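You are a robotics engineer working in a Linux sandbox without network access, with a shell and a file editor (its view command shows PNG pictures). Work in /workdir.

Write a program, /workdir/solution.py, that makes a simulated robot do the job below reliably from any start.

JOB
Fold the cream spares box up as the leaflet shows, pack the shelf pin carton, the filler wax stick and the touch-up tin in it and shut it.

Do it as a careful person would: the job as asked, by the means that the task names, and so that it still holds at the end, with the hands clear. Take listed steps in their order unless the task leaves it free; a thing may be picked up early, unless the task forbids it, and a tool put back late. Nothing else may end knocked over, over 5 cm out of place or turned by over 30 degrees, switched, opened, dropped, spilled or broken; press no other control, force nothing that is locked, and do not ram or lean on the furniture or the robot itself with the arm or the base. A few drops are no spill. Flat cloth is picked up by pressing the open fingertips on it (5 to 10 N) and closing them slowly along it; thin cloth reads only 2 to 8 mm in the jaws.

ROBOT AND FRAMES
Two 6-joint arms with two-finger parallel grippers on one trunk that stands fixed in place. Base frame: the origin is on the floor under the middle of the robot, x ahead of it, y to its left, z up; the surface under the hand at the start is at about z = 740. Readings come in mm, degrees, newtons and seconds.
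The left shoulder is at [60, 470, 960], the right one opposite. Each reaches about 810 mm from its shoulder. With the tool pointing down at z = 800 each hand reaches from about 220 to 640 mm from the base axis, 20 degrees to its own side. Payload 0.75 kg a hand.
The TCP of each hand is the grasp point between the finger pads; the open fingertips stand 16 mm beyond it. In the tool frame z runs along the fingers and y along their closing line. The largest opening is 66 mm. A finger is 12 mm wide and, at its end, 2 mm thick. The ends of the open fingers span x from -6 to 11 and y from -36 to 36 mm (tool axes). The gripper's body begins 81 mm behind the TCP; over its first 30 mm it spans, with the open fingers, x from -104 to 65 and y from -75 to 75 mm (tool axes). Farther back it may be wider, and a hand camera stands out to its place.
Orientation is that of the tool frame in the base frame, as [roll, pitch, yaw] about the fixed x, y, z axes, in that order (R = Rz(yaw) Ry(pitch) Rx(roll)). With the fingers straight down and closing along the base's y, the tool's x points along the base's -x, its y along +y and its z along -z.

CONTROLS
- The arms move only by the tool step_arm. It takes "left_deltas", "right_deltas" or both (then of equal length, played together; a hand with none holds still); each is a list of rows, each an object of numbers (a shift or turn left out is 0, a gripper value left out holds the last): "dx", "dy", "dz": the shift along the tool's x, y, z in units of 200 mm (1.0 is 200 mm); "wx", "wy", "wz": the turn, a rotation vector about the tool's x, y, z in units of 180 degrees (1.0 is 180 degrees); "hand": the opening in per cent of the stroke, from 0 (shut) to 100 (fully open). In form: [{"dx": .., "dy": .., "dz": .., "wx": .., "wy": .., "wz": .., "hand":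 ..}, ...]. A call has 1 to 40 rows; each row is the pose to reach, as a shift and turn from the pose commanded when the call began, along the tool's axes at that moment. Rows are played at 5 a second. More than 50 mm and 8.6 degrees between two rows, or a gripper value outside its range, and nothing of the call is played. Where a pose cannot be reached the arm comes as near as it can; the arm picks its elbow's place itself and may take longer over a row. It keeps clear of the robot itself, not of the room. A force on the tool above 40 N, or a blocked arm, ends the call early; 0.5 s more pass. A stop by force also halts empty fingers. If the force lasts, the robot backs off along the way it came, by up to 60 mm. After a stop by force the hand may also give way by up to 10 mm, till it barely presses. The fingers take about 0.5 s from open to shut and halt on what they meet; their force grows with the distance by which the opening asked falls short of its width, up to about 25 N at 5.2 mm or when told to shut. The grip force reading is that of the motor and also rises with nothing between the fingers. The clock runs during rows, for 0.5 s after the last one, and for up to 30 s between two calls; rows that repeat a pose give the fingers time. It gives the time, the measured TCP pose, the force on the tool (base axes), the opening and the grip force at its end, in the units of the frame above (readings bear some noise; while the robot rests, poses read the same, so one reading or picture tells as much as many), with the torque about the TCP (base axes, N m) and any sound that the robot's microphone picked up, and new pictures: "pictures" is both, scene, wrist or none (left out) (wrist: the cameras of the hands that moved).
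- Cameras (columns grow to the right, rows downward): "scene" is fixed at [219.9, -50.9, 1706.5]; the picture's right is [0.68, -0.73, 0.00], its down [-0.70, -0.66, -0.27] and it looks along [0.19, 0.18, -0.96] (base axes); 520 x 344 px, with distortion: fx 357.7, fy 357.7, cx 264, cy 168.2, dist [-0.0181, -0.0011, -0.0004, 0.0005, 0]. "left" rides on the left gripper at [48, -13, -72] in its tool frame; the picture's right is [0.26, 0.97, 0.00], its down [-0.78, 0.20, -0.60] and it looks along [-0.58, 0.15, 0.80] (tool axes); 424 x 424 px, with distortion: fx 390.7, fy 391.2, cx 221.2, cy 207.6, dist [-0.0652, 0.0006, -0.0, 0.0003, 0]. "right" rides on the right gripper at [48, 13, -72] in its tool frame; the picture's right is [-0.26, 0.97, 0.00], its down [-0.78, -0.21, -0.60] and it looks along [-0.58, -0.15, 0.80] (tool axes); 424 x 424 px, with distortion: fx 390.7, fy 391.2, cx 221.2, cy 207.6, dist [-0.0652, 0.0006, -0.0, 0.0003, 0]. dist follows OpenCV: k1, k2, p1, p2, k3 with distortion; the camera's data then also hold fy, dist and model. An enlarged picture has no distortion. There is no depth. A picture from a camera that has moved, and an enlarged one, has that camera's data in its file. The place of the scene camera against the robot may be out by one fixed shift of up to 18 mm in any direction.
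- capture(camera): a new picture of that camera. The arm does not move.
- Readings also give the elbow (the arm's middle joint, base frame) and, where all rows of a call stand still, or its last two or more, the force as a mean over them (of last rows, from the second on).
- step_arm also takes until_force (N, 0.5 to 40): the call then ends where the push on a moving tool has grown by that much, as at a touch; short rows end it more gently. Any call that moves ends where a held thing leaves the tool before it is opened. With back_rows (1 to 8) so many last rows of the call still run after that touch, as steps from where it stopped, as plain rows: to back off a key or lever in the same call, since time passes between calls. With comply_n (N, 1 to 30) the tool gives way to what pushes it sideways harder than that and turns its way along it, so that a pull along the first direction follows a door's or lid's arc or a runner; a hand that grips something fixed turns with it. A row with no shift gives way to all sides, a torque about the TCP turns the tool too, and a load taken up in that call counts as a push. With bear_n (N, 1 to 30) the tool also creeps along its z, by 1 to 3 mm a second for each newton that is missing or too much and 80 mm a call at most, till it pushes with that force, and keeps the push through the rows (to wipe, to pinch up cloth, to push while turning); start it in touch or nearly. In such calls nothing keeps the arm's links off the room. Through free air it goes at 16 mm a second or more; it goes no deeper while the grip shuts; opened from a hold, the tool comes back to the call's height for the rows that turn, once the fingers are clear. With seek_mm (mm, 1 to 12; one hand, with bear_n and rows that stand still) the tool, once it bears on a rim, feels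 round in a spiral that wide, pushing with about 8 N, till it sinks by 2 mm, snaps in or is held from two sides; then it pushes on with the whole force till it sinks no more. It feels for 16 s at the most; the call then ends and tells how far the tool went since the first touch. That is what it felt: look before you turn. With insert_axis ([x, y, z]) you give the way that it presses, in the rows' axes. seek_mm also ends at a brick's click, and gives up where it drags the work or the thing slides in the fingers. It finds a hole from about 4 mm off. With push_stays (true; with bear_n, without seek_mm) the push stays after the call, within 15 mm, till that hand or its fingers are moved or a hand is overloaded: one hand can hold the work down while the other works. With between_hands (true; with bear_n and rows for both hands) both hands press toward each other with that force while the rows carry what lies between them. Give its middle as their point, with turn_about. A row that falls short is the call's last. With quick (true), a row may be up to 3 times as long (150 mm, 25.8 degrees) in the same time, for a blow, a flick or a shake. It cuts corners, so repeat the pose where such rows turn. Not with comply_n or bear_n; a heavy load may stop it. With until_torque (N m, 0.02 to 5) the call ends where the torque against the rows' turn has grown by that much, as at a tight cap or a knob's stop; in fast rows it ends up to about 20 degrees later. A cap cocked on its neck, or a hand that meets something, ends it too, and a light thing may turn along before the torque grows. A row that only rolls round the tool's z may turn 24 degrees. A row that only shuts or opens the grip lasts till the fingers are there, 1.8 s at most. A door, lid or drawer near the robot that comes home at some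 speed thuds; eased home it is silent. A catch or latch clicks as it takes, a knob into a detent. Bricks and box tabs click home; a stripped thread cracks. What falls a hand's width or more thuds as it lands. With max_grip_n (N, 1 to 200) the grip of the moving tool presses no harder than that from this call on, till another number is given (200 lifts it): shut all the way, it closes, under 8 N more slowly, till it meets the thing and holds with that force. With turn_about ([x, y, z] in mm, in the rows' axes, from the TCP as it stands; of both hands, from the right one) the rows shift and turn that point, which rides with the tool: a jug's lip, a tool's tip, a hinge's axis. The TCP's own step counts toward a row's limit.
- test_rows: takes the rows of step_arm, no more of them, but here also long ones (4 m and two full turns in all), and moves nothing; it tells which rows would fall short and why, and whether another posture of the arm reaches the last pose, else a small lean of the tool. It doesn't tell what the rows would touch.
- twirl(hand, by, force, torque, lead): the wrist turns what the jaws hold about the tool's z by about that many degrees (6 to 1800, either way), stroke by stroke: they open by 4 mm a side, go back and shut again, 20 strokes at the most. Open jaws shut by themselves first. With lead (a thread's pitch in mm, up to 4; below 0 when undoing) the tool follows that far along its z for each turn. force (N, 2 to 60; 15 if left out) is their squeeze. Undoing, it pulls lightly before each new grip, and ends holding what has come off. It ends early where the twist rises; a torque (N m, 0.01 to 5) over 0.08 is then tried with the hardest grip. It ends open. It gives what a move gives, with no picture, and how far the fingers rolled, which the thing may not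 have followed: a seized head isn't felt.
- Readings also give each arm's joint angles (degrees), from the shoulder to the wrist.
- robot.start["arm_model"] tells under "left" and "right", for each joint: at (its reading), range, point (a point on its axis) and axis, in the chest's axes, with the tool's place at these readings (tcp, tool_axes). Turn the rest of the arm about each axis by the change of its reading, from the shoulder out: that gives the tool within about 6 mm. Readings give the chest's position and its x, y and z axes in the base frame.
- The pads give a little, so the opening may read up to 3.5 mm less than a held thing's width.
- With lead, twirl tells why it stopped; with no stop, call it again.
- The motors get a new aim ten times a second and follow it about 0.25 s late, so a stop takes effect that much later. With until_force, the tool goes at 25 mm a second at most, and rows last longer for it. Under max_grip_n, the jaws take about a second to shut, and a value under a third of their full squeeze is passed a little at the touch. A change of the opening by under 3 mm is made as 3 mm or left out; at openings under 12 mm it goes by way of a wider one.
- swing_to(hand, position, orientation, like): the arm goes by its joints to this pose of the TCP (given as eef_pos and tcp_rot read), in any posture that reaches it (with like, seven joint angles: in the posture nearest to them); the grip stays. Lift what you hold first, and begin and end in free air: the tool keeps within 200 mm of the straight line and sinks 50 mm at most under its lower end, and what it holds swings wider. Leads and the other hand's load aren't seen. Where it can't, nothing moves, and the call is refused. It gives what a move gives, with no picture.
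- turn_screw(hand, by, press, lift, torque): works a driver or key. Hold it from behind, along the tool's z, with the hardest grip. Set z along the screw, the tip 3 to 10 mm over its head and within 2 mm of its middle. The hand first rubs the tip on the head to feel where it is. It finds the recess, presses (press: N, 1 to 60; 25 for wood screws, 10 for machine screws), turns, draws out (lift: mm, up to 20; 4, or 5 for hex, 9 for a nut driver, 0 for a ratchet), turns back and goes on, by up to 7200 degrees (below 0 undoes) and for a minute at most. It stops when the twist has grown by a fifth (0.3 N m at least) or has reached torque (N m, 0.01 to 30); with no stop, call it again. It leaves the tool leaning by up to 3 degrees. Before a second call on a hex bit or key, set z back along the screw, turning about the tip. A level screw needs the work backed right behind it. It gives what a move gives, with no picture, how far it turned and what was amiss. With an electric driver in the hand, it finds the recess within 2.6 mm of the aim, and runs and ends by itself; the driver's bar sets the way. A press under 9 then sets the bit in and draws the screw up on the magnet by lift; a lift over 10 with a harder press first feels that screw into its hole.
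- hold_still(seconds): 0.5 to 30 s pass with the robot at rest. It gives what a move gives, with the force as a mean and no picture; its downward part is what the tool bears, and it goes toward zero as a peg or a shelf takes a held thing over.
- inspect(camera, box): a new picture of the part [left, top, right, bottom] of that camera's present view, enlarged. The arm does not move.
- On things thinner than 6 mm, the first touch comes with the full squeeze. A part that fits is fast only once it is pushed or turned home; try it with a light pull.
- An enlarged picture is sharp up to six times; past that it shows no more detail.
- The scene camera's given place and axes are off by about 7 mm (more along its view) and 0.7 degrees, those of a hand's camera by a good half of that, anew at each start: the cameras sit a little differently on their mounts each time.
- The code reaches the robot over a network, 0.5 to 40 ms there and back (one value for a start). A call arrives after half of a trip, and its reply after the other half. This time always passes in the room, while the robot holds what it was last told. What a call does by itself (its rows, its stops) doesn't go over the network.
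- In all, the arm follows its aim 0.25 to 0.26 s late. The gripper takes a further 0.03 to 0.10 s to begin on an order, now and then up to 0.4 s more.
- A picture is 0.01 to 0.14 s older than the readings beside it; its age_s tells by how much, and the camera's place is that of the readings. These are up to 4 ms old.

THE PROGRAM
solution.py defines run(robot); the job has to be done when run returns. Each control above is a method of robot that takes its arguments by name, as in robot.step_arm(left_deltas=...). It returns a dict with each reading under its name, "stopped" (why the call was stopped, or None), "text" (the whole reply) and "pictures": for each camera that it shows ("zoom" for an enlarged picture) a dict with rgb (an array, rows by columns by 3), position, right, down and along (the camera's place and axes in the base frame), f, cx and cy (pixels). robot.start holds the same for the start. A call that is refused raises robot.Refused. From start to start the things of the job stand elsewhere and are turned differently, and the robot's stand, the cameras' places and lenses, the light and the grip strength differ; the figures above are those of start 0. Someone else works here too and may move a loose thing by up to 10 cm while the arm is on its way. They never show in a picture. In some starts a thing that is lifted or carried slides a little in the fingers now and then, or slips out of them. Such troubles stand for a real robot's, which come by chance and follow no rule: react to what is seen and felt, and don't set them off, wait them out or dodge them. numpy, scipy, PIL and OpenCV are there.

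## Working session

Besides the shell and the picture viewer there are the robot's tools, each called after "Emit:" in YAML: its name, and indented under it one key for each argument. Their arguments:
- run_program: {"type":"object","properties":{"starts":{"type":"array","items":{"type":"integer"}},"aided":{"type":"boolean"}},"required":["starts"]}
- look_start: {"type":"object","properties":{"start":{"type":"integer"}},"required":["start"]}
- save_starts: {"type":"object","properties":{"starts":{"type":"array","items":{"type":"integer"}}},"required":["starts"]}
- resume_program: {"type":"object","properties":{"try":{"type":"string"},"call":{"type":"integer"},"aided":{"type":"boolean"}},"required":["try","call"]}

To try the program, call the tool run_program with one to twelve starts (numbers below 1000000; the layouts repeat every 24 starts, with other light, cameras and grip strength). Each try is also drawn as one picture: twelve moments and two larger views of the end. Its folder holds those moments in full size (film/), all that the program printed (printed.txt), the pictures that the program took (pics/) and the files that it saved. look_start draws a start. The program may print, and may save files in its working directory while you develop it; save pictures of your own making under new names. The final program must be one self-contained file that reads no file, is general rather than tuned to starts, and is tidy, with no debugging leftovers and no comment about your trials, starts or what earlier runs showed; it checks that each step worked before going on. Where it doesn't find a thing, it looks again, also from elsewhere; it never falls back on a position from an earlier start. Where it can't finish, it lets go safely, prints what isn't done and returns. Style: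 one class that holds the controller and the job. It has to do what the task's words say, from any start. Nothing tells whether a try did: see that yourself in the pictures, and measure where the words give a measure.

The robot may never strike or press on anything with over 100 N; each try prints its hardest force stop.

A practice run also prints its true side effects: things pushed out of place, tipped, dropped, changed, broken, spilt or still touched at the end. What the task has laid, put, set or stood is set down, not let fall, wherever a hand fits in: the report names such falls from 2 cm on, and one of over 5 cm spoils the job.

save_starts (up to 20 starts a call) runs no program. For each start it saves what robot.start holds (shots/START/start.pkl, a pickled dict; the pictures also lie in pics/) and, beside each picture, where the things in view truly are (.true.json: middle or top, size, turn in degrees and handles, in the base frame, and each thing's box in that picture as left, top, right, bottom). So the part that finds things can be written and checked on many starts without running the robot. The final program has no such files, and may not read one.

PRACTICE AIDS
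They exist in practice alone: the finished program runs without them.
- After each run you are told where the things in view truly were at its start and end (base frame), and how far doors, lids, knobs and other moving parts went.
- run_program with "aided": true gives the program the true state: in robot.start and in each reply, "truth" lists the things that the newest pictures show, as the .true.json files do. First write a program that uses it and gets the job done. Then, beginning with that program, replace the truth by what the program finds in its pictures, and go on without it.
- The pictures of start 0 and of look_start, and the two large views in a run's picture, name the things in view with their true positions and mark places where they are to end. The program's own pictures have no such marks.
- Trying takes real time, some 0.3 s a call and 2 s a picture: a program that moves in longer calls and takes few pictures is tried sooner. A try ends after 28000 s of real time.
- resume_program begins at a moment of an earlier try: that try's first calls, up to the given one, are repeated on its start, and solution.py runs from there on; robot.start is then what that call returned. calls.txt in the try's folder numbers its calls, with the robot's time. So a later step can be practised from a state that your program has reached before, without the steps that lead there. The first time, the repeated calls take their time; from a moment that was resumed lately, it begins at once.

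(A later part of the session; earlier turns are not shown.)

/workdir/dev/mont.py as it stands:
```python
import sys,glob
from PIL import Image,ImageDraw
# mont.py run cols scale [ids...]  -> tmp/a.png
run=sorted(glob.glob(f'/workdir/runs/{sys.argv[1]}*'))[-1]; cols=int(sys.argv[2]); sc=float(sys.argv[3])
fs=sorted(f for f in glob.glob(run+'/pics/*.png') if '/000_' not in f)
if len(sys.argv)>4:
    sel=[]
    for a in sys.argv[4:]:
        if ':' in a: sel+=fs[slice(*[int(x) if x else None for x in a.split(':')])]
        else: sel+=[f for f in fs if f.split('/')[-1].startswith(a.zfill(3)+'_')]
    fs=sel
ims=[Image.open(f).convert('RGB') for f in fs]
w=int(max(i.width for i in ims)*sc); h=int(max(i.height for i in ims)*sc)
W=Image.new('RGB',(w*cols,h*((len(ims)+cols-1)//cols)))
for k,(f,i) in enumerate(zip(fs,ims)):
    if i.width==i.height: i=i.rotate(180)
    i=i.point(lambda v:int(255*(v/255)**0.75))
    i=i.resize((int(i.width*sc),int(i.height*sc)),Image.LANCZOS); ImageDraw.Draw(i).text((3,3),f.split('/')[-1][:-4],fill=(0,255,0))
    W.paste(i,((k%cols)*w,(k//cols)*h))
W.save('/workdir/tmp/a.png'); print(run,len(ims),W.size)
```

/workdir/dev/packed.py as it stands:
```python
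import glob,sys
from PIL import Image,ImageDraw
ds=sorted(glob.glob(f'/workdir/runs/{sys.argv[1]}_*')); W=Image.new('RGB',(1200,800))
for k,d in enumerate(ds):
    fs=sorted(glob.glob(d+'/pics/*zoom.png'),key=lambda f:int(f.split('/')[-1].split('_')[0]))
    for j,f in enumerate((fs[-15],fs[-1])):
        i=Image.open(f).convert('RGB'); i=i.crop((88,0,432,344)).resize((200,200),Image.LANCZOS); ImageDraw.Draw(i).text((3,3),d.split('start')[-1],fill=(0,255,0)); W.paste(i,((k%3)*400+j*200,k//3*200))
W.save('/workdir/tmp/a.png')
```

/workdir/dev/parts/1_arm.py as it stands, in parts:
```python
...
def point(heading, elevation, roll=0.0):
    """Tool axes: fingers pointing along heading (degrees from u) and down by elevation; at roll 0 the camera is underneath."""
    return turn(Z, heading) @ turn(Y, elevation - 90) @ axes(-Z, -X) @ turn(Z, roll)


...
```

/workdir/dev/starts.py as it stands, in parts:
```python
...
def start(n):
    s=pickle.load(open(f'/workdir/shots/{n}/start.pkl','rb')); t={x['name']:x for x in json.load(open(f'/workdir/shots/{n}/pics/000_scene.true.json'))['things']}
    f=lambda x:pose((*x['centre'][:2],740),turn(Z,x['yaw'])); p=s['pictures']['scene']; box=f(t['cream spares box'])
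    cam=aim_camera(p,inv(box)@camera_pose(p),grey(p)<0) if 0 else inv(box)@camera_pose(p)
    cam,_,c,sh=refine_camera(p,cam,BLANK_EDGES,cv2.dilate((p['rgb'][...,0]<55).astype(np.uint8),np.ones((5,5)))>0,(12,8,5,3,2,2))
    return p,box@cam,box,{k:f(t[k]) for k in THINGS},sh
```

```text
truly, at the end (base frame, mm): cream spares box middle [345.0, 9.0, 741.0], turned -92.0 degrees; cream spares box left wall top middle [348.0, 100.0, 803.0], turned to 86.8 degrees (shut 90.0, open 0.0); cream spares box right wall top middle [342.0, -81.0, 803.0], turned to 87.6 degrees (shut 90.0, open 0.0); cream spares box left outer wall middle [348.0, 103.0, 772.0], turned to 89.6 degrees (shut 90.0, open 0.0); cream spares box left inner wall middle [347.0, 96.0, 773.0], turned to 92.5 degrees (shut 90.0, open 0.0); cream spares box left lid wing middle [348.0, 91.0, 778.0], turned to 91.9 degrees (shut 90.0, open 0.0); cream spares box right outer wall middle [341.0, -84.0, 772.0], turned to 89.6 degrees (shut 90.0, open 0.0); cream spares box right inner wall middle [342.0, -77.0, 773.0], turned to 91.7 degrees (shut 90.0, open 0.0); cream spares box right lid wing middle [343.0, -72.0, 778.0], turned to 91.9 degrees (shut 90.0, open 0.0); cream spares box lid middle [345.0, 9.0, 800.0], turned to 91.5 degrees (shut 90.0, open 0.0); cream spares box back wall middle [398.0, 8.0, 772.0], turned to 91.0 degrees (shut 90.0, open 0.0); cream spares box tuck flap middle [293.0, 11.0, 771.0], turned to 88.1 degrees (shut 90.0, open 0.0); cream spares box front wall middle [290.0, 11.0, 772.0], turned to 89.3 degrees (shut 90.0, open 0.0)
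truly, parts that move: cream spares box right outer wall turns from 90 (shut) to 0 (open) degrees: -0 at the start, -0 to 90.4 on the way, 89.6 at the end; cream spares box right wall top turns from 90 (shut) to 0 (open) degrees: 0 at the start, 0 to 98.1 on the way, 87.6 at the end; cream spares box right back ear turns from 90 (shut) to 0 (open) degrees: 0 at the start, 0 to 172 on the way, 90 at the end; cream spares box right inner wall turns from 90 (shut) to 0 (open) degrees: 0 at the start, 0 to 108.2 on the way, 91.7 at the end; cream spares box right front ear turns from 90 (shut) to 0 (open) degrees: -0 at the start, -27.9 to 165.7 on the way, 90 at the end; cream spares box right lid wing turns from 90 (shut) to 0 (open) degrees: 0 at the start, 0 to 154.7 on the way, 91.9 at the end; cream spares box back wall turns from 90 (shut) to 0 (open) degrees: -0 at the start, -0 to 91.1 on the way, 91 at the end; cream spares box front wall turns from 90 (shut) to 0 (open) degrees: 0 at the start, 0 to 146.7 on the way, 89.3 at the end
The box is folded, packed and shut.

start 1208: the program ran to its end; ended at 1413 s after 928 calls; force stops 0; side effects: none; picture: runs/080_start1208/film.png
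truly, at the start (base frame, mm): cream spares box middle [316.0, 17.0, 741.0], turned -114.0 degrees; shelf pin carton middle [359.0, 287.0, 749.0], turned -52.0 degrees; cream spares box inside top [320.0, 15.0, 743.0], turned -114.0 degrees; filler wax stick middle [232.0, 305.0, 748.0], turned -169.0 degrees; touch-up tin middle [399.0, -236.0, 750.0], turned -118.0 degrees; cream spares box right outer wall middle [265.0, -96.0, 741.0], turned to -0.0 degrees (shut 90.0, open 0.0); cream spares box right wall top middle [251.0, -127.0, 741.0], turned to 0.0 degrees (shut 90.0, open 0.0); cream spares box right front ear middle [194.0, -52.0, 741.0], turned to -0.0 degrees (shut 90.0, open 0.0); cream spares box right back ear middle [345.0, -121.0, 741.0], turned to 0.0 degrees (shut 90.0, open 0.0); cream spares box left inner wall middle [395.0, 191.0, 741.0], turned to 0.0 degrees (shut 90.0, open 0.0); cream spares box right inner wall middle [238.0, -157.0, 741.0], turned to 0.0 degrees (shut 90.0, open 0.0); cream spares box front wall middle [240.0, 52.0, 741.0], turned to 0.0 degrees (shut 90.0, open 0.0); cream spares box back wall middle [394.0, -18.0, 741.0], turned to -0.0 degrees (shut 90.0, open 0.0); cream spares box left wall top middle [382.0, 161.0, 741.0], turned to 0.0 degrees (shut 90.0, open 0.0); cream spares box left outer wall middle [368.0, 130.0, 741.0], turned to -0.0 degrees (shut 90.0, open 0.0); cream spares box left front ear middle [288.0, 155.0, 741.0], turned to -0.0 degrees (shut 90.0, open 0.0)
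truly, at the end (base frame, mm): cream spares box middle [345.0, 4.0, 741.0], turned -91.0 degrees; cream spares box left wall top middle [346.0, 95.0, 803.0], turned to 87.1 degrees (shut 90.0, open 0.0); cream spares box right wall top middle [344.0, -86.0, 803.0], turned to 87.8 degrees (shut 90.0, open 0.0); cream spares box left outer wall middle [346.0, 98.0, 772.0], turned to 89.6 degrees (shut 90.0, open 0.0); cream spares box left inner wall middle [346.0, 91.0, 773.0], turned to 92.2 degrees (shut 90.0, open 0.0); cream spares box left lid wing middle [347.0, 86.0, 778.0], turned to 91.9 degrees (shut 90.0, open 0.0); cream spares box left front ear middle [315.0, 95.0, 771.0], turned to 89.5 degrees (shut 90.0, open 0.0); cream spares box right outer wall middle [344.0, -89.0, 772.0], turned to 89.6 degrees (shut 90.0, open 0.0); cream spares box right inner wall middle [344.0, -82.0, 773.0], turned to 91.5 degrees (shut 90.0, open 0.0); cream spares box right lid wing middle [345.0, -77.0, 778.0], turned to 91.9 degrees (shut 90.0, open 0.0); cream spares box lid middle [345.0, 4.0, 800.0], turned to 91.5 degrees (shut 90.0, open 0.0); cream spares box back wall middle [398.0, 4.0, 772.0], turned to 91.1 degrees (shut 90.0, open 0.0); cream spares box tuck flap middle [294.0, 5.0, 771.0], turned to 88.1 degrees (shut 90.0, open 0.0); cream spares box front wall middle [291.0, 5.0, 772.0], turned to 89.3 degrees (shut 90.0, open 0.0); leaflet middle [697.0, 124.0, 873.0], turned -90.0 degrees
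truly, parts that move: cream spares box right outer wall turns from 90 (shut) to 0 (open) degrees: -0 at the start, -0 to 90.4 on the way, 89.6 at the end; cream spares box right wall top turns from 90 (shut) to 0 (open) degrees: 0 at the start, -0.1 to 98.2 on the way, 87.8 at the end; cream spares box right front ear turns from 90 (shut) to 0 (open) degrees: -0 at the start, -27 to 166.4 on the way, 90 at the end; cream spares box right back ear turns from 90 (shut) to 0 (open) degrees: 0 at the start, 0 to 172 on the way, 90 at the end; cream spares box left inner wall turns from 90 (shut) to 0 (open) degrees: 0 at the start, 0 to 109.9 on the way, 92.2 at the end; cream spares box right inner wall turns from 90 (shut) to 0 (open) degrees: 0 at the start, 0 to 108.4 on the way, 91.5 at the end; cream spares box front wall turns from 90 (shut) to 0 (open) degrees: 0 at the start, 0 to 146.1 on the way, 89.3 at the end; cream spares box back wall turns from 90 (shut) to 0 (open) degrees: -0 at the start, -0 to 91.1 on the way, 91.1 at the end
Trouble while trying to pack the shelf pin carton: the thing slipped out of the fingers
The box is folded, packed and shut.

start 1210: the program ran to its end; ended at 1365 s after 886 calls; force stops 0; side effects: none; picture: runs/080_start1210/film.png
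truly, at the start (base frame, mm): cream spares box middle [333.0, 141.0, 741.0], turned -110.0 degrees; shelf pin carton middle [327.0, 438.0, 749.0], turned 164.0 degrees; cream spares box inside top [337.0, 139.0, 743.0], turned -110.0 degrees; filler wax stick middle [455.0, 389.0, 748.0], turned -88.0 degrees; touch-up tin middle [430.0, -120.0, 750.0], turned -75.0 degrees; cream spares box right wall top middle [279.0, -8.0, 741.0], turned to 0.0 degrees (shut 90.0, open 0.0); cream spares box right outer wall middle [290.0, 24.0, 741.0], turned to -0.0 degrees (shut 90.0, open 0.0); cream spares box right inner wall middle [267.0, -39.0, 741.0], turned to 0.0 degrees (shut 90.0, open 0.0); cream spares box right back ear middle [372.0, 5.0, 741.0], turned to 0.0 degrees (shut 90.0, open 0.0); cream spares box right front ear middle [216.0, 63.0, 741.0], turned to -0.0 degrees (shut 90.0, open 0.0); cream spares box right lid wing middle [455.0, -16.0, 741.0], turned to 0.0 degrees (shut 90.0, open 0.0); cream spares box back wall middle [413.0, 111.0, 741.0], turned to -0.0 degrees (shut 90.0, open 0.0); cream spares box front wall middle [254.0, 170.0, 741.0], turned to 0.0 degrees (shut 90.0, open 0.0); cream spares box lid middle [491.0, 82.0, 741.0], turned to -0.0 degrees (shut 90.0, open 0.0); cream spares box left front ear middle [295.0, 276.0, 741.0], turned to -0.0 degrees (shut 90.0, open 0.0); cream spares box left inner wall middle [400.0, 320.0, 741.0], turned to 0.0 degrees (shut 90.0, open 0.0)
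truly, at the end (base frame, mm): cream spares box right wall top middle [351.0, -89.0, 802.0], turned to 94.9 degrees (shut 90.0, open 0.0); cream spares box left wall top middle [352.0, 92.0, 803.0], turned to 86.6 degrees (shut 90.0, open 0.0); cream spares box right outer wall middle [351.0, -92.0, 772.0], turned to 89.6 degrees (shut 90.0, open 0.0); cream spares box left outer wall middle [352.0, 95.0, 772.0], turned to 89.6 degrees (shut 90.0, open 0.0); cream spares box right inner wall middle [351.0, -86.0, 772.0], turned to 85.4 degrees (shut 90.0, open 0.0); cream spares box right lid wing middle [352.0, -80.0, 778.0], turned to 91.8 degrees (shut 90.0, open 0.0); cream spares box right front ear middle [320.0, -88.0, 771.0], turned to 89.5 degrees (shut 90.0, open 0.0); cream spares box left inner wall middle [352.0, 88.0, 773.0], turned to 92.7 degrees (shut 90.0, open 0.0); cream spares box left lid wing middle [353.0, 83.0, 778.0], turned to 92.2 degrees (shut 90.0, open 0.0); cream spares box lid middle [352.0, 1.0, 800.0], turned to 91.5 degrees (shut 90.0, open 0.0); cream spares box back wall middle [405.0, 1.0, 772.0], turned to 91.1 degrees (shut 90.0, open 0.0); cream spares box tuck flap middle [300.0, 2.0, 771.0], turned to 88.1 degrees (shut 90.0, open 0.0); cream spares box front wall middle [297.0, 2.0, 772.0], turned to 89.4 degrees (shut 90.0, open 0.0)
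truly, parts that move: cream spares box right wall top turns from 90 (shut) to 0 (open) degrees: 0 at the start, 0 to 97.9 on the way, 94.9 at the end; cream spares box right outer wall turns from 90 (shut) to 0 (open) degrees: -0 at the start, -0 to 90.4 on the way, 89.6 at the end; cream spares box right inner wall turns from 90 (shut) to 0 (open) degrees: 0 at the start, 0 to 108.1 on the way, 85.4 at the end; cream spares box right back ear turns from 90 (shut) to 0 (open) degrees: 0 at the start, -0.1 to 172 on the way, 89.5 at the end; cream spares box right front ear turns from 90 (shut) to 0 (open) degrees: -0 at the start, -27 to 163.6 on the way, 89.5 at the end; cream spares box right lid wing turns from 90 (shut) to 0 (open) degrees: 0 at the start, 0 to 154.7 on the way, 91.8 at the end; cream spares box back wall turns from 90 (shut) to 0 (open) degrees: -0 at the start, -0 to 91.1 on the way, 91.1 at the end; cream spares box front wall turns from 90 (shut) to 0 (open) degrees: 0 at the start, 0 to 146.1 on the way, 89.4 at the end
The box is folded, packed and shut.

start 1212: the program ran to its end; ended at 1434 s after 937 calls; force stops 0; side effects: none; picture: runs/080_start1212/film.png
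truly, at the start (base frame, mm): cream spares box middle [302.0, 36.0, 741.0], turned -113.0 degrees; shelf pin carton middle [554.0, 196.0, 749.0], turned 137.0 degrees; cream spares box inside top [306.0, 35.0, 743.0], turned -113.0 degrees; filler wax stick middle [236.0, 247.0, 748.0], turned -5.0 degrees; touch-up tin middle [301.0, -234.0, 750.0], turned 160.0 degrees; cream spares box left inner wall middle [378.0, 212.0, 741.0], turned to 0.0 degrees (shut 90.0, open 0.0); cream spares box left wall top middle [365.0, 181.0, 741.0], turned to 0.0 degrees (shut 90.0, open 0.0); cream spares box right back ear middle [334.0, -101.0, 741.0], turned to 0.0 degrees (shut 90.0, open 0.0); cream spares box left outer wall middle [351.0, 150.0, 741.0], turned to -0.0 degrees (shut 90.0, open 0.0); cream spares box back wall middle [380.0, 3.0, 741.0], turned to -0.0 degrees (shut 90.0, open 0.0); cream spares box right lid wing middle [415.0, -126.0, 741.0], turned to 0.0 degrees (shut 90.0, open 0.0); cream spares box right outer wall middle [253.0, -78.0, 741.0], turned to -0.0 degrees (shut 90.0, open 0.0); cream spares box right wall top middle [240.0, -109.0, 741.0], turned to 0.0 degrees (shut 90.0, open 0.0); cream spares box left front ear middle [271.0, 173.0, 741.0], turned to -0.0 degrees (shut 90.0, open 0.0); cream spares box lid middle [456.0, -30.0, 741.0], turned to -0.0 degrees (shut 90.0, open 0.0); cream spares box left back ear middle [423.0, 108.0, 741.0], turned to 0.0 degrees (shut 90.0, open 0.0)
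truly, at the end (base frame, mm): cream spares box middle [348.0, 4.0, 741.0], turned -91.0 degrees; cream spares box left wall top middle [349.0, 94.0, 803.0], turned to 87.5 degrees (shut 90.0, open 0.0); cream spares box right wall top middle [348.0, -87.0, 803.0], turned to 88.6 degrees (shut 90.0, open 0.0); cream spares box left outer wall middle [349.0, 97.0, 772.0], turned to 89.6 degrees (shut 90.0, open 0.0); cream spares box right outer wall middle [348.0, -90.0, 772.0], turned to 89.6 degrees (shut 90.0, open 0.0); cream spares box left inner wall middle [349.0, 90.0, 773.0], turned to 91.8 degrees (shut 90.0, open 0.0); cream spares box left lid wing middle [350.0, 85.0, 778.0], turned to 92.0 degrees (shut 90.0, open 0.0); cream spares box right inner wall middle [348.0, -83.0, 773.0], turned to 90.7 degrees (shut 90.0, open 0.0); cream spares box right lid wing middle [349.0, -78.0, 778.0], turned to 91.7 degrees (shut 90.0, open 0.0); cream spares box right front ear middle [317.0, -86.0, 771.0], turned to 90.0 degrees (shut 90.0, open 0.0); cream spares box lid middle [349.0, 4.0, 800.0], turned to 91.5 degrees (shut 90.0, open 0.0); cream spares box back wall middle [402.0, 3.0, 772.0], turned to 91.1 degrees (shut 90.0, open 0.0); cream spares box tuck flap middle [297.0, 4.0, 771.0], turned to 88.1 degrees (shut 90.0, open 0.0); cream spares box front wall middle [294.0, 4.0, 772.0], turned to 89.4 degrees (shut 90.0, open 0.0)
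truly, parts that move: cream spares box left inner wall turns from 90 (shut) to 0 (open) degrees: 0 at the start, 0 to 106.5 on the way, 91.8 at the end; cream spares box left wall top turns from 90 (shut) to 0 (open) degrees: 0 at the start, 0 to 97.9 on the way, 87.5 at the end; cream spares box right back ear turns from 90 (shut) to 0 (open) degrees: 0 at the start, 0 to 172 on the way, 90 at the end; cream spares box left outer wall turns from 90 (shut) to 0 (open) degrees: -0 at the start, -0.1 to 91.2 on the way, 89.6 at the end; cream spares box back wall turns from 90 (shut) to 0 (open) degrees: -0 at the start, -0 to 91.1 on the way, 91.1 at the end; cream spares box right lid wing turns from 90 (shut) to 0 (open) degrees: 0 at the start, 0 to 156.7 on the way, 91.7 at the end; cream spares box right outer wall turns from 90 (shut) to 0 (open) degrees: -0 at the start, -0 to 90.4 on the way, 89.6 at the end; cream spares box right wall top turns from 90 (shut) to 0 (open) degrees: 0 at the start, 0 to 98.6 on the way, 88.6 at the end
The box is folded, packed and shut.

start 1213: the program ran to its end; ended at 1412 s after 927 calls; force stops 0; side effects: none; picture: runs/080_start1213/film.png
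truly, at the start (base frame, mm): cream spares box middle [249.0, -5.0, 741.0], turned -103.0 degrees; shelf pin carton middle [398.0, 201.0, 749.0], turned -136.0 degrees; cream spares box inside top [253.0, -6.0, 743.0], turned -103.0 degrees; filler wax stick middle [388.0, 337.0, 748.0], turned 40.0 degrees; touch-up tin middle [356.0, -356.0, 750.0], turned -173.0 degrees; cream spares box right back ear middle [305.0, -134.0, 741.0], turned to 0.0 degrees (shut 90.0, open 0.0); cream spares box right lid wing middle [389.0, -144.0, 741.0], turned to 0.0 degrees (shut 90.0, open 0.0); cream spares box back wall middle [331.0, -24.0, 741.0], turned to -0.0 degrees (shut 90.0, open 0.0); cream spares box lid middle [412.0, -42.0, 741.0], turned to -0.0 degrees (shut 90.0, open 0.0); cream spares box right outer wall middle [221.0, -126.0, 741.0], turned to -0.0 degrees (shut 90.0, open 0.0); cream spares box right wall top middle [214.0, -159.0, 741.0], turned to 0.0 degrees (shut 90.0, open 0.0); cream spares box tuck flap middle [489.0, -60.0, 741.0], turned to -0.0 degrees (shut 90.0, open 0.0); cream spares box right inner wall middle [207.0, -192.0, 741.0], turned to 0.0 degrees (shut 90.0, open 0.0); cream spares box left lid wing middle [436.0, 59.0, 741.0], turned to 0.0 degrees (shut 90.0, open 0.0); cream spares box left back ear middle [355.0, 87.0, 741.0], turned to 0.0 degrees (shut 90.0, open 0.0); cream spares box front wall middle [167.0, 13.0, 741.0], turned to 0.0 degrees (shut 90.0, open 0.0)
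truly, at the end (base frame, mm): cream spares box middle [381.0, -6.0, 742.0], turned -103.0 degrees; cream spares box right wall top middle [361.0, -94.0, 802.0], turned to 94.9 degrees (shut 90.0, open 0.0); cream spares box left wall top middle [402.0, 82.0, 803.0], turned to 87.5 degrees (shut 90.0, open 0.0); cream spares box right outer wall middle [360.0, -97.0, 772.0], turned to 89.6 degrees (shut 90.0, open 0.0); cream spares box left front ear middle [372.0, 89.0, 771.0], turned to 89.5 degrees (shut 90.0, open 0.0); cream spares box left outer wall middle [402.0, 85.0, 772.0], turned to 89.5 degrees (shut 90.0, open 0.0); cream spares box right lid wing middle [364.0, -85.0, 778.0], turned to 91.7 degrees (shut 90.0, open 0.0); cream spares box right inner wall middle [362.0, -91.0, 772.0], turned to 85.4 degrees (shut 90.0, open 0.0); cream spares box left inner wall middle [401.0, 78.0, 773.0], turned to 91.8 degrees (shut 90.0, open 0.0); cream spares box left lid wing middle [401.0, 73.0, 778.0], turned to 91.8 degrees (shut 90.0, open 0.0); cream spares box lid middle [382.0, -6.0, 800.0], turned to 91.5 degrees (shut 90.0, open 0.0); cream spares box back wall middle [433.0, -18.0, 772.0], turned to 91.0 degrees (shut 90.0, open 0.0); cream spares box front wall middle [328.0, 6.0, 772.0], turned to 89.4 degrees (shut 90.0, open 0.0); cream spares box tuck flap middle [331.0, 6.0, 771.0], turned to 88.1 degrees (shut 90.0, open 0.0); leaflet middle [695.0, -151.0, 873.0], turned -89.0 degrees
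truly, parts that move: cream spares box right back ear turns from 90 (shut) to 0 (open) degrees: 0 at the start, -0.1 to 172 on the way, 89.5 at the end; cream spares box right lid wing turns from 90 (shut) to 0 (open) degrees: 0 at the start, 0 to 154.5 on the way, 91.7 at the end; cream spares box back wall turns from 90 (shut) to 0 (open) degrees: -0 at the start, -0 to 91.1 on the way, 91 at the end; cream spares box lid turns from 90 (shut) to 0 (open) degrees: -0 at the start, -1.4 to 91.5 on the way, 91.5 at the end; cream spares box right outer wall turns from 90 (shut) to 0 (open) degrees: -0 at the start, -0 to 90.4 on the way, 89.6 at the end; cream spares box right wall top turns from 90 (shut) to 0 (open) degrees: 0 at the start, 0 to 98.1 on the way, 94.9 at the end; cream spares box tuck flap turns from 90 (shut) to 0 (open) degrees: -0 at the start, -0.1 to 108.9 on the way, 88.1 at the end; cream spares box right inner wall turns from 90 (shut) to 0 (open) degrees: 0 at the start, 0 to 108.2 on the way, 85.4 at the end
Trouble while trying to move aside the shelf pin carton: the thing slipped out of the fingers
The box is folded, packed and shut.

start 1214: the program ran to its end; ended at 1403 s after 927 calls; force stops 0; side effects: none; picture: runs/080_start1214/film.png
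truly, at the start (base frame, mm): cream spares box middle [332.0, 31.0, 741.0], turned -101.0 degrees; shelf pin carton middle [470.0, 247.0, 749.0], turned 134.0 degrees; cream spares box inside top [336.0, 30.0, 743.0], turned -101.0 degrees; filler wax stick middle [643.0, 289.0, 748.0], turned -113.0 degrees; touch-up tin middle [561.0, -172.0, 750.0], turned 103.0 degrees; cream spares box right outer wall middle [309.0, -91.0, 741.0], turned to -0.0 degrees (shut 90.0, open 0.0); cream spares box right wall top middle [302.0, -124.0, 741.0], turned to 0.0 degrees (shut 90.0, open 0.0); cream spares box right back ear middle [392.0, -97.0, 741.0], turned to 0.0 degrees (shut 90.0, open 0.0); cream spares box right inner wall middle [296.0, -157.0, 741.0], turned to 0.0 degrees (shut 90.0, open 0.0); cream spares box right front ear middle [229.0, -65.0, 741.0], turned to -0.0 degrees (shut 90.0, open 0.0); cream spares box back wall middle [416.0, 15.0, 741.0], turned to -0.0 degrees (shut 90.0, open 0.0); cream spares box right lid wing middle [477.0, -104.0, 741.0], turned to 0.0 degrees (shut 90.0, open 0.0); cream spares box front wall middle [250.0, 47.0, 741.0], turned to -0.0 degrees (shut 90.0, open 0.0); cream spares box lid middle [497.0, -1.0, 741.0], turned to -0.0 degrees (shut 90.0, open 0.0); cream spares box left inner wall middle [369.0, 219.0, 741.0], turned to 0.0 degrees (shut 90.0, open 0.0); cream spares box left wall top middle [363.0, 186.0, 741.0], turned to 0.0 degrees (shut 90.0, open 0.0)
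truly, at the end (base frame, mm): cream spares box middle [346.0, 0.0, 742.0], turned -93.0 degrees; cream spares box left wall top middle [350.0, 90.0, 803.0], turned to 86.6 degrees (shut 90.0, open 0.0); cream spares box right wall top middle [342.0, -90.0, 802.0], turned to 94.9 degrees (shut 90.0, open 0.0); cream spares box left outer wall middle [350.0, 93.0, 772.0], turned to 89.6 degrees (shut 90.0, open 0.0); cream spares box right outer wall middle [342.0, -94.0, 772.0], turned to 89.6 degrees (shut 90.0, open 0.0); cream spares box left inner wall middle [350.0, 86.0, 773.0], turned to 92.7 degrees (shut 90.0, open 0.0); cream spares box left front ear middle [320.0, 91.0, 771.0], turned to 89.5 degrees (shut 90.0, open 0.0); cream spares box left lid wing middle [351.0, 81.0, 778.0], turned to 92.2 degrees (shut 90.0, open 0.0); cream spares box right inner wall middle [342.0, -87.0, 772.0], turned to 85.4 degrees (shut 90.0, open 0.0); cream spares box right lid wing middle [344.0, -81.0, 778.0], turned to 92.1 degrees (shut 90.0, open 0.0); cream spares box right front ear middle [312.0, -89.0, 771.0], turned to 89.5 degrees (shut 90.0, open 0.0); cream spares box lid middle [347.0, 0.0, 800.0], turned to 91.4 degrees (shut 90.0, open 0.0); cream spares box back wall middle [400.0, -3.0, 772.0], turned to 91.1 degrees (shut 90.0, open 0.0); cream spares box front wall middle [292.0, 2.0, 772.0], turned to 89.3 degrees (shut 90.0, open 0.0); cream spares box tuck flap middle [295.0, 2.0, 771.0], turned to 88.1 degrees (shut 90.0, open 0.0)
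truly, parts that move: cream spares box right outer wall turns from 90 (shut) to 0 (open) degrees: -0 at the start, -0 to 90.4 on the way, 89.6 at the end; cream spares box right wall top turns from 90 (shut) to 0 (open) degrees: 0 at the start, -0.1 to 98 on the way, 94.9 at the end; cream spares box right back ear turns from 90 (shut) to 0 (open) degrees: 0 at the start, -0.1 to 172 on the way, 89.5 at the end; cream spares box right inner wall turns from 90 (shut) to 0 (open) degrees: 0 at the start, 0 to 108.7 on the way, 85.4 at the end; cream spares box right front ear turns from 90 (shut) to 0 (open) degrees: -0 at the start, -25.3 to 164.8 on the way, 89.5 at the end; cream spares box back wall turns from 90 (shut) to 0 (open) degrees: -0 at the start, -0 to 91.2 on the way, 91.1 at the end; cream spares box right lid wing turns from 90 (shut) to 0 (open) degrees: 0 at the start, 0 to 155.1 on the way, 92.1 at the end; cream spares box front wall turns from 90 (shut) to 0 (open) degrees: -0 at the start, -0 to 145.5 on the way, 89.3 at the end
The box is folded, packed and shut.

start 1220: the program ran to its end; ended at 1373 s after 906 calls; force stops 0; side effects: none; picture: runs/080_start1220/film.png
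truly, at the start (base frame, mm): cream spares box middle [246.0, 10.0, 741.0], turned -118.0 degrees; shelf pin carton middle [506.0, 189.0, 749.0], turned 130.0 degrees; cream spares box inside top [250.0, 8.0, 743.0], turned -118.0 degrees; filler wax stick middle [452.0, 386.0, 748.0], turned 103.0 degrees; touch-up tin middle [384.0, -285.0, 750.0], turned -67.0 degrees; cream spares box right lid wing middle [346.0, -161.0, 741.0], turned to 0.0 degrees (shut 90.0, open 0.0); cream spares box lid middle [394.0, -69.0, 741.0], turned to -0.0 degrees (shut 90.0, open 0.0); cream spares box back wall middle [321.0, -30.0, 741.0], turned to -0.0 degrees (shut 90.0, open 0.0); cream spares box right back ear middle [267.0, -130.0, 741.0], turned to 0.0 degrees (shut 90.0, open 0.0); cream spares box left inner wall middle [336.0, 179.0, 741.0], turned to 0.0 degrees (shut 90.0, open 0.0); cream spares box tuck flap middle [464.0, -106.0, 741.0], turned to -0.0 degrees (shut 90.0, open 0.0); cream spares box right outer wall middle [188.0, -100.0, 741.0], turned to -0.0 degrees (shut 90.0, open 0.0); cream spares box left wall top middle [321.0, 149.0, 741.0], turned to 0.0 degrees (shut 90.0, open 0.0); cream spares box left lid wing middle [444.0, 23.0, 741.0], turned to 0.0 degrees (shut 90.0, open 0.0); cream spares box right wall top middle [172.0, -130.0, 741.0], turned to 0.0 degrees (shut 90.0, open 0.0); cream spares box left back ear middle [373.0, 71.0, 741.0], turned to 0.0 degrees (shut 90.0, open 0.0)
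truly, at the end (base frame, mm): cream spares box left wall top middle [349.0, 96.0, 803.0], turned to 87.6 degrees (shut 90.0, open 0.0); cream spares box right wall top middle [337.0, -84.0, 803.0], turned to 88.3 degrees (shut 90.0, open 0.0); cream spares box left outer wall middle [350.0, 99.0, 772.0], turned to 89.6 degrees (shut 90.0, open 0.0); cream spares box left inner wall middle [349.0, 92.0, 773.0], turned to 91.7 degrees (shut 90.0, open 0.0); cream spares box left lid wing middle [350.0, 87.0, 778.0], turned to 90.7 degrees (shut 90.0, open 0.0); cream spares box right outer wall middle [337.0, -87.0, 772.0], turned to 89.6 degrees (shut 90.0, open 0.0); cream spares box right inner wall middle [337.0, -80.0, 773.0], turned to 91.1 degrees (shut 90.0, open 0.0); cream spares box right lid wing middle [339.0, -75.0, 778.0], turned to 91.8 degrees (shut 90.0, open 0.0); cream spares box right front ear middle [307.0, -82.0, 771.0], turned to 90.0 degrees (shut 90.0, open 0.0); cream spares box lid middle [344.0, 6.0, 800.0], turned to 91.5 degrees (shut 90.0, open 0.0); cream spares box back wall middle [397.0, 2.0, 772.0], turned to 91.1 degrees (shut 90.0, open 0.0); cream spares box front wall middle [289.0, 10.0, 772.0], turned to 89.3 degrees (shut 90.0, open 0.0); cream spares box tuck flap middle [292.0, 9.0, 771.0], turned to 88.1 degrees (shut 90.0, open 0.0)
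truly, parts that move: cream spares box right lid wing turns from 90 (shut) to 0 (open) degrees: 0 at the start, 0 to 154.7 on the way, 91.8 at the end; cream spares box lid turns from 90 (shut) to 0 (open) degrees: -0 at the start, -1.2 to 91.5 on the way, 91.5 at the end; cream spares box back wall turns from 90 (shut) to 0 (open) degrees: -0 at the start, -0 to 91.1 on the way, 91.1 at the end; cream spares box right back ear turns from 90 (shut) to 0 (open) degrees: 0 at the start, -0.1 to 172 on the way, 90 at the end; cream spares box left inner wall turns from 90 (shut) to 0 (open) degrees: 0 at the start, 0 to 106.3 on the way, 91.7 at the end; cream spares box tuck flap turns from 90 (shut) to 0 (open) degrees: -0 at the start, -0.2 to 113.8 on the way, 88.1 at the end; cream spares box right outer wall turns from 90 (shut) to 0 (open) degrees: -0 at the start, -0 to 90.4 on the way, 89.6 at the end; cream spares box left wall top turns from 90 (shut) to 0 (open) degrees: 0 at the start, 0 to 98 on the way, 87.6 at the end
The box is folded, packed and shut.
```

```bash
cd /workdir; python3 dev/packed.py 080; python3 - <<'EOF'
import glob
from PIL import Image,ImageDraw
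fs=sorted(glob.glob('runs/080_start1213/pics/*.png'),key=lambda f:int(f.split('/')[-1].split('_')[0]))
z=[f for f in fs if 'zoom' in f][-6:]; l=[f for f in fs if 'left' in f][-6:]
W=Image.new('RGB',(1320,370))
for k,f in enumerate(z+l):
    i=Image.open(f).convert('RGB').point(lambda v:int(255*(v/255)**0.7)).resize((220,147 if k<6 else 220),Image.LANCZOS); ImageDraw.Draw(i).text((3,3),f.split('/')[-1],fill=(0,255,0)); W.paste(i,(k%6*220,k//6*150))
W.save('tmp/b.png')
EOF
tail -50 runs/080_start1213/calls.txt | awk '{printf "%s:%s:%s ",$1,$2,substr($4,1,4)}'
```

```text
878:1321.7:swin 879:1322.7:step 880:1322.7:insp 881:1323.8:hold 882:1323.8:capt 883:1324.8:hold 884:1324.8:capt 885:1334.7:swin 886:1336.2:step 887:1337.6:step 888:1339.5:step 889:1341.2:step 890:1341.3:insp 891:1342.3:hold 892:1342.3:capt 893:1344.3:swin 894:1346.2:step 895:1352.0:step 896:1354.1:step 897:1355.2:step 898:1358.0:step 899:1359.1:swin 900:1360.0:step 901:1364.0:step 902:1367.8:swin 903:1368.8:step 904:1368.8:insp 905:1369.8:hold 906:1369.8:capt 907:1370.9:hold 908:1370.9:capt 909:1377.9:insp 910:1378.9:hold 911:1379.0:capt 912:1380.0:hold 913:1380.0:capt 914:1386.8:swin 915:1388.5:step 916:1390.3:step 917:1392.2:step 918:1393.4:step 919:1403.9:hold 920:1407.8:step 921:1409.0:swin 922:1410.2:step 923:1410.2:insp 924:1411.2:hold 925:1411.2:capt 926:1412.3:hold 927:1412.3:capt 
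```

View /workdir/tmp/a.png

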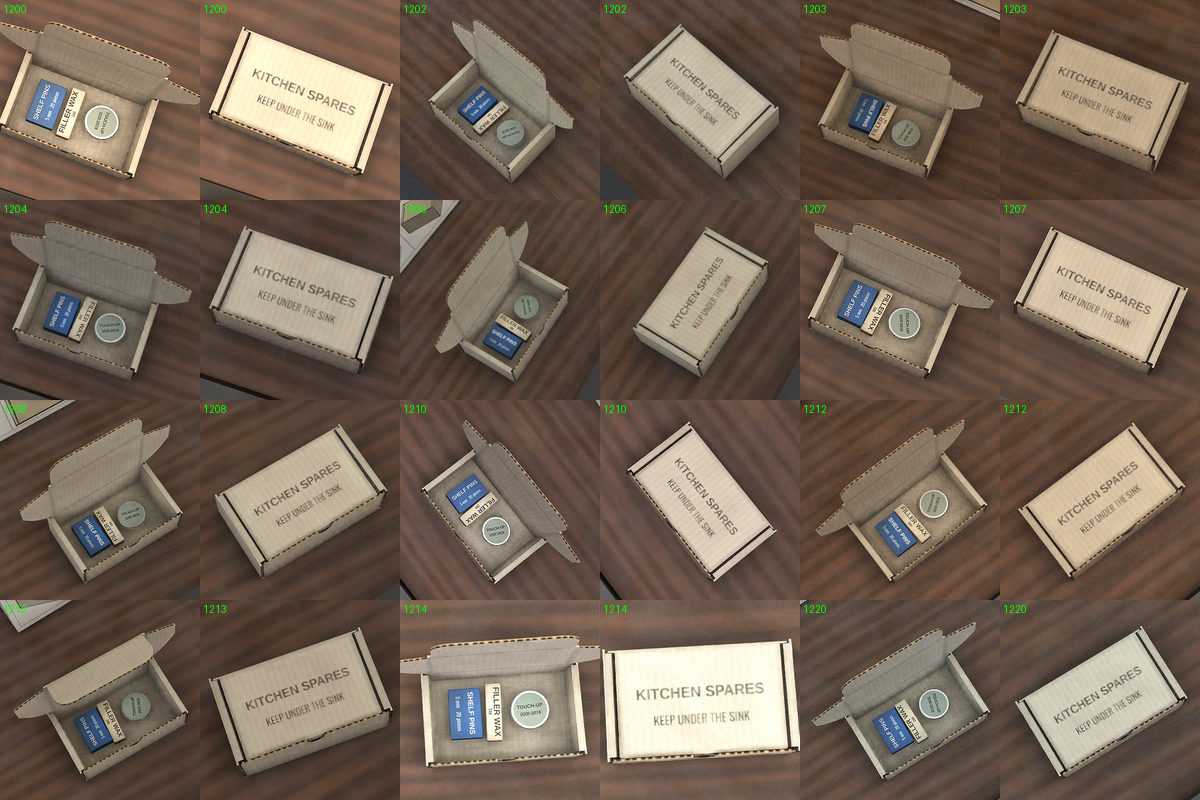

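View /workdir/tmp/b.png

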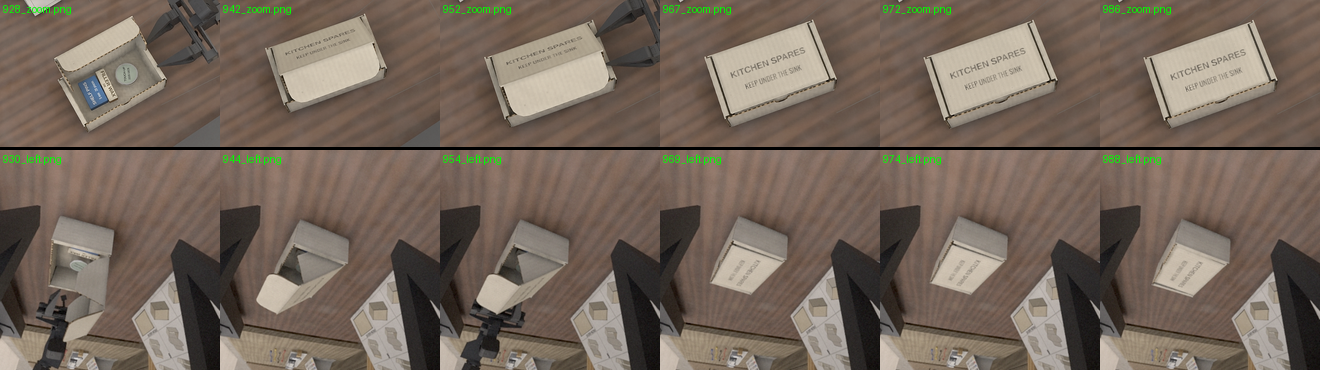

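```bash
cd /workdir && sed -n '860,880p' runs/080_start1213/calls.txt | awk '{printf "%s:%s:%s ",$1,$2,substr($4,1,4)}'; cat > dev/peek2.py <<'EOF'
def run(robot):
    for c in ('scene','left','right'):
        r=robot.capture(camera=c)
    print({k:robot.start[k] for k in ('left_eef_pos','left_force','left_gripper_width','right_eef_pos','right_force')})
    robot.inspect(camera='scene',box=[170,100,370,240])
EOF
cp dev/peek2.py solution.py
```

```text
860:1282.0:capt 861:1290.0:swin 862:1291.7:step 863:1293.0:step 864:1295.0:step 865:1296.7:step 866:1296.8:insp 867:1297.8:hold 868:1297.8:capt 869:1299.8:swin 870:1301.6:step 871:1307.4:step 872:1309.8:step 873:1310.9:step 874:1313.6:step 875:1314.8:swin 876:1315.7:step 877:1319.7:step 878:1321.7:swin 879:1322.7:step 880:1322.7:insp 
```

Emit:
resume_program:
  try: "080_start1213"
  call: 871

```text
start 1213: the program ran to its end; ended at 1308 s after 4 calls; force stops 0; side effects: sp box lid is still touched; sp box flap is still touched; sp box right roll is still touched; picture: runs/081_start1213/film.png
truly, at the start (base frame, mm): cream spares box middle [249.0, -5.0, 741.0], turned -103.0 degrees; shelf pin carton middle [398.0, 201.0, 749.0], turned -136.0 degrees; cream spares box inside top [253.0, -6.0, 743.0], turned -103.0 degrees; filler wax stick middle [388.0, 337.0, 748.0], turned 40.0 degrees; touch-up tin middle [356.0, -356.0, 750.0], turned -173.0 degrees; cream spares box right back ear middle [305.0, -134.0, 741.0], turned to 0.0 degrees (shut 90.0, open 0.0); cream spares box right lid wing middle [389.0, -144.0, 741.0], turned to 0.0 degrees (shut 90.0, open 0.0); cream spares box back wall middle [331.0, -24.0, 741.0], turned to -0.0 degrees (shut 90.0, open 0.0);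 cream spares box lid middle [412.0, -42.0, 741.0], turned to -0.0 degrees (shut 90.0, open 0.0); cream spares box right outer wall middle [221.0, -126.0, 741.0], turned to -0.0 degrees (shut 90.0, open 0.0); cream spares box right wall top middle [214.0, -159.0, 741.0], turned to 0.0 degrees (shut 90.0, open 0.0); cream spares box tuck flap middle [489.0, -60.0, 741.0], turned to -0.0 degrees (shut 90.0, open 0.0); cream spares box right inner wall middle [207.0, -192.0, 741.0], turned to 0.0 degrees (shut 90.0, open 0.0); cream spares box left lid wing middle [436.0, 59.0, 741.0], turned to 0.0 degrees (shut 90.0, open 0.0); cream spares box left back ear middle [355.0, 87.0, 741.0], turned to 0.0 degrees (shut 90.0, open 0.0); cream spares box front wall middle [167.0, 13.0, 741.0], turned to 0.0 degrees (shut 90.0, open 0.0)
truly, at the end (base frame, mm): cream spares box middle [381.0, -6.0, 741.0], turned -103.0 degrees; cream spares box right wall top middle [361.0, -93.0, 802.0], turned to 94.0 degrees (shut 90.0, open 0.0); cream spares box tuck flap middle [320.0, 8.0, 795.0], turned to 71.9 degrees (shut 90.0, open 0.0); cream spares box right lid wing middle [360.0, -85.0, 789.0], turned to 91.7 degrees (shut 90.0, open 0.0); cream spares box right outer wall middle [361.0, -97.0, 772.0], turned to 90.3 degrees (shut 90.0, open 0.0); cream spares box right inner wall middle [362.0, -90.0, 772.0], turned to 86.4 degrees (shut 90.0, open 0.0); cream spares box front wall middle [329.0, 6.0, 772.0], turned to 90.3 degrees (shut 90.0, open 0.0); cream spares box lid middle [382.0, -6.0, 811.0], turned to 79.8 degrees (shut 90.0, open 0.0); cream spares box left lid wing middle [396.0, 74.0, 789.0], turned to 91.8 degrees (shut 90.0, open 0.0); cream spares box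 left wall top middle [401.0, 82.0, 803.0], turned to 87.5 degrees (shut 90.0, open 0.0); cream spares box left inner wall middle [400.0, 78.0, 773.0], turned to 91.8 degrees (shut 90.0, open 0.0); cream spares box left outer wall middle [402.0, 85.0, 772.0], turned to 89.6 degrees (shut 90.0, open 0.0); cream spares box back wall middle [433.0, -18.0, 772.0], turned to 91.3 degrees (shut 90.0, open 0.0); leaflet middle [695.0, -151.0, 873.0], turned -89.0 degrees
truly, parts that move: cream spares box right back ear turns from 90 (shut) to 0 (open) degrees: 0 at the start, -0.1 to 172 on the way, 90 at the end; cream spares box right lid wing turns from 90 (shut) to 0 (open) degrees: 0 at the start, 0 to 154.5 on the way, 91.7 at the end; cream spares box back wall turns from 90 (shut) to 0 (open) degrees: -0 at the start, -0 to 91.3 on the way, 91.3 at the end; cream spares box lid turns from 90 (shut) to 0 (open) degrees: -0 at the start, -1.4 to 79.8 on the way, 79.8 at the end; cream spares box right outer wall turns from 90 (shut) to 0 (open) degrees: -0 at the start, -0 to 90.4 on the way, 90.3 at the end; cream spares box right wall top turns from 90 (shut) to 0 (open) degrees: 0 at the start, 0 to 98.1 on the way, 94 at the end; cream spares box tuck flap turns from 90 (shut) to 0 (open) degrees: -0 at the start, -0.1 to 108.9 on the way, 71.9 at the end; cream spares box right inner wall turns from 90 (shut) to 0 (open) degrees: 0 at the start, 0 to 108.2 on the way, 86.4 at the end
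{'left_eef_pos': [318.9, 15.8, 815.7], 'left_force': [-0.9, -0.8, 4.5], 'left_gripper_width': 43.2, 'right_eef_pos': [338.8, -103.8, 805.5], 'right_force': [-1.3, 0.3, 20.2]}
```

```bash
cd /workdir && cp dev/final_080.py solution.py && python3 dev/mont.py 081 3 0.8 1:4
```

```text
/workdir/runs/081_start1213 3 (1248, 339)
```

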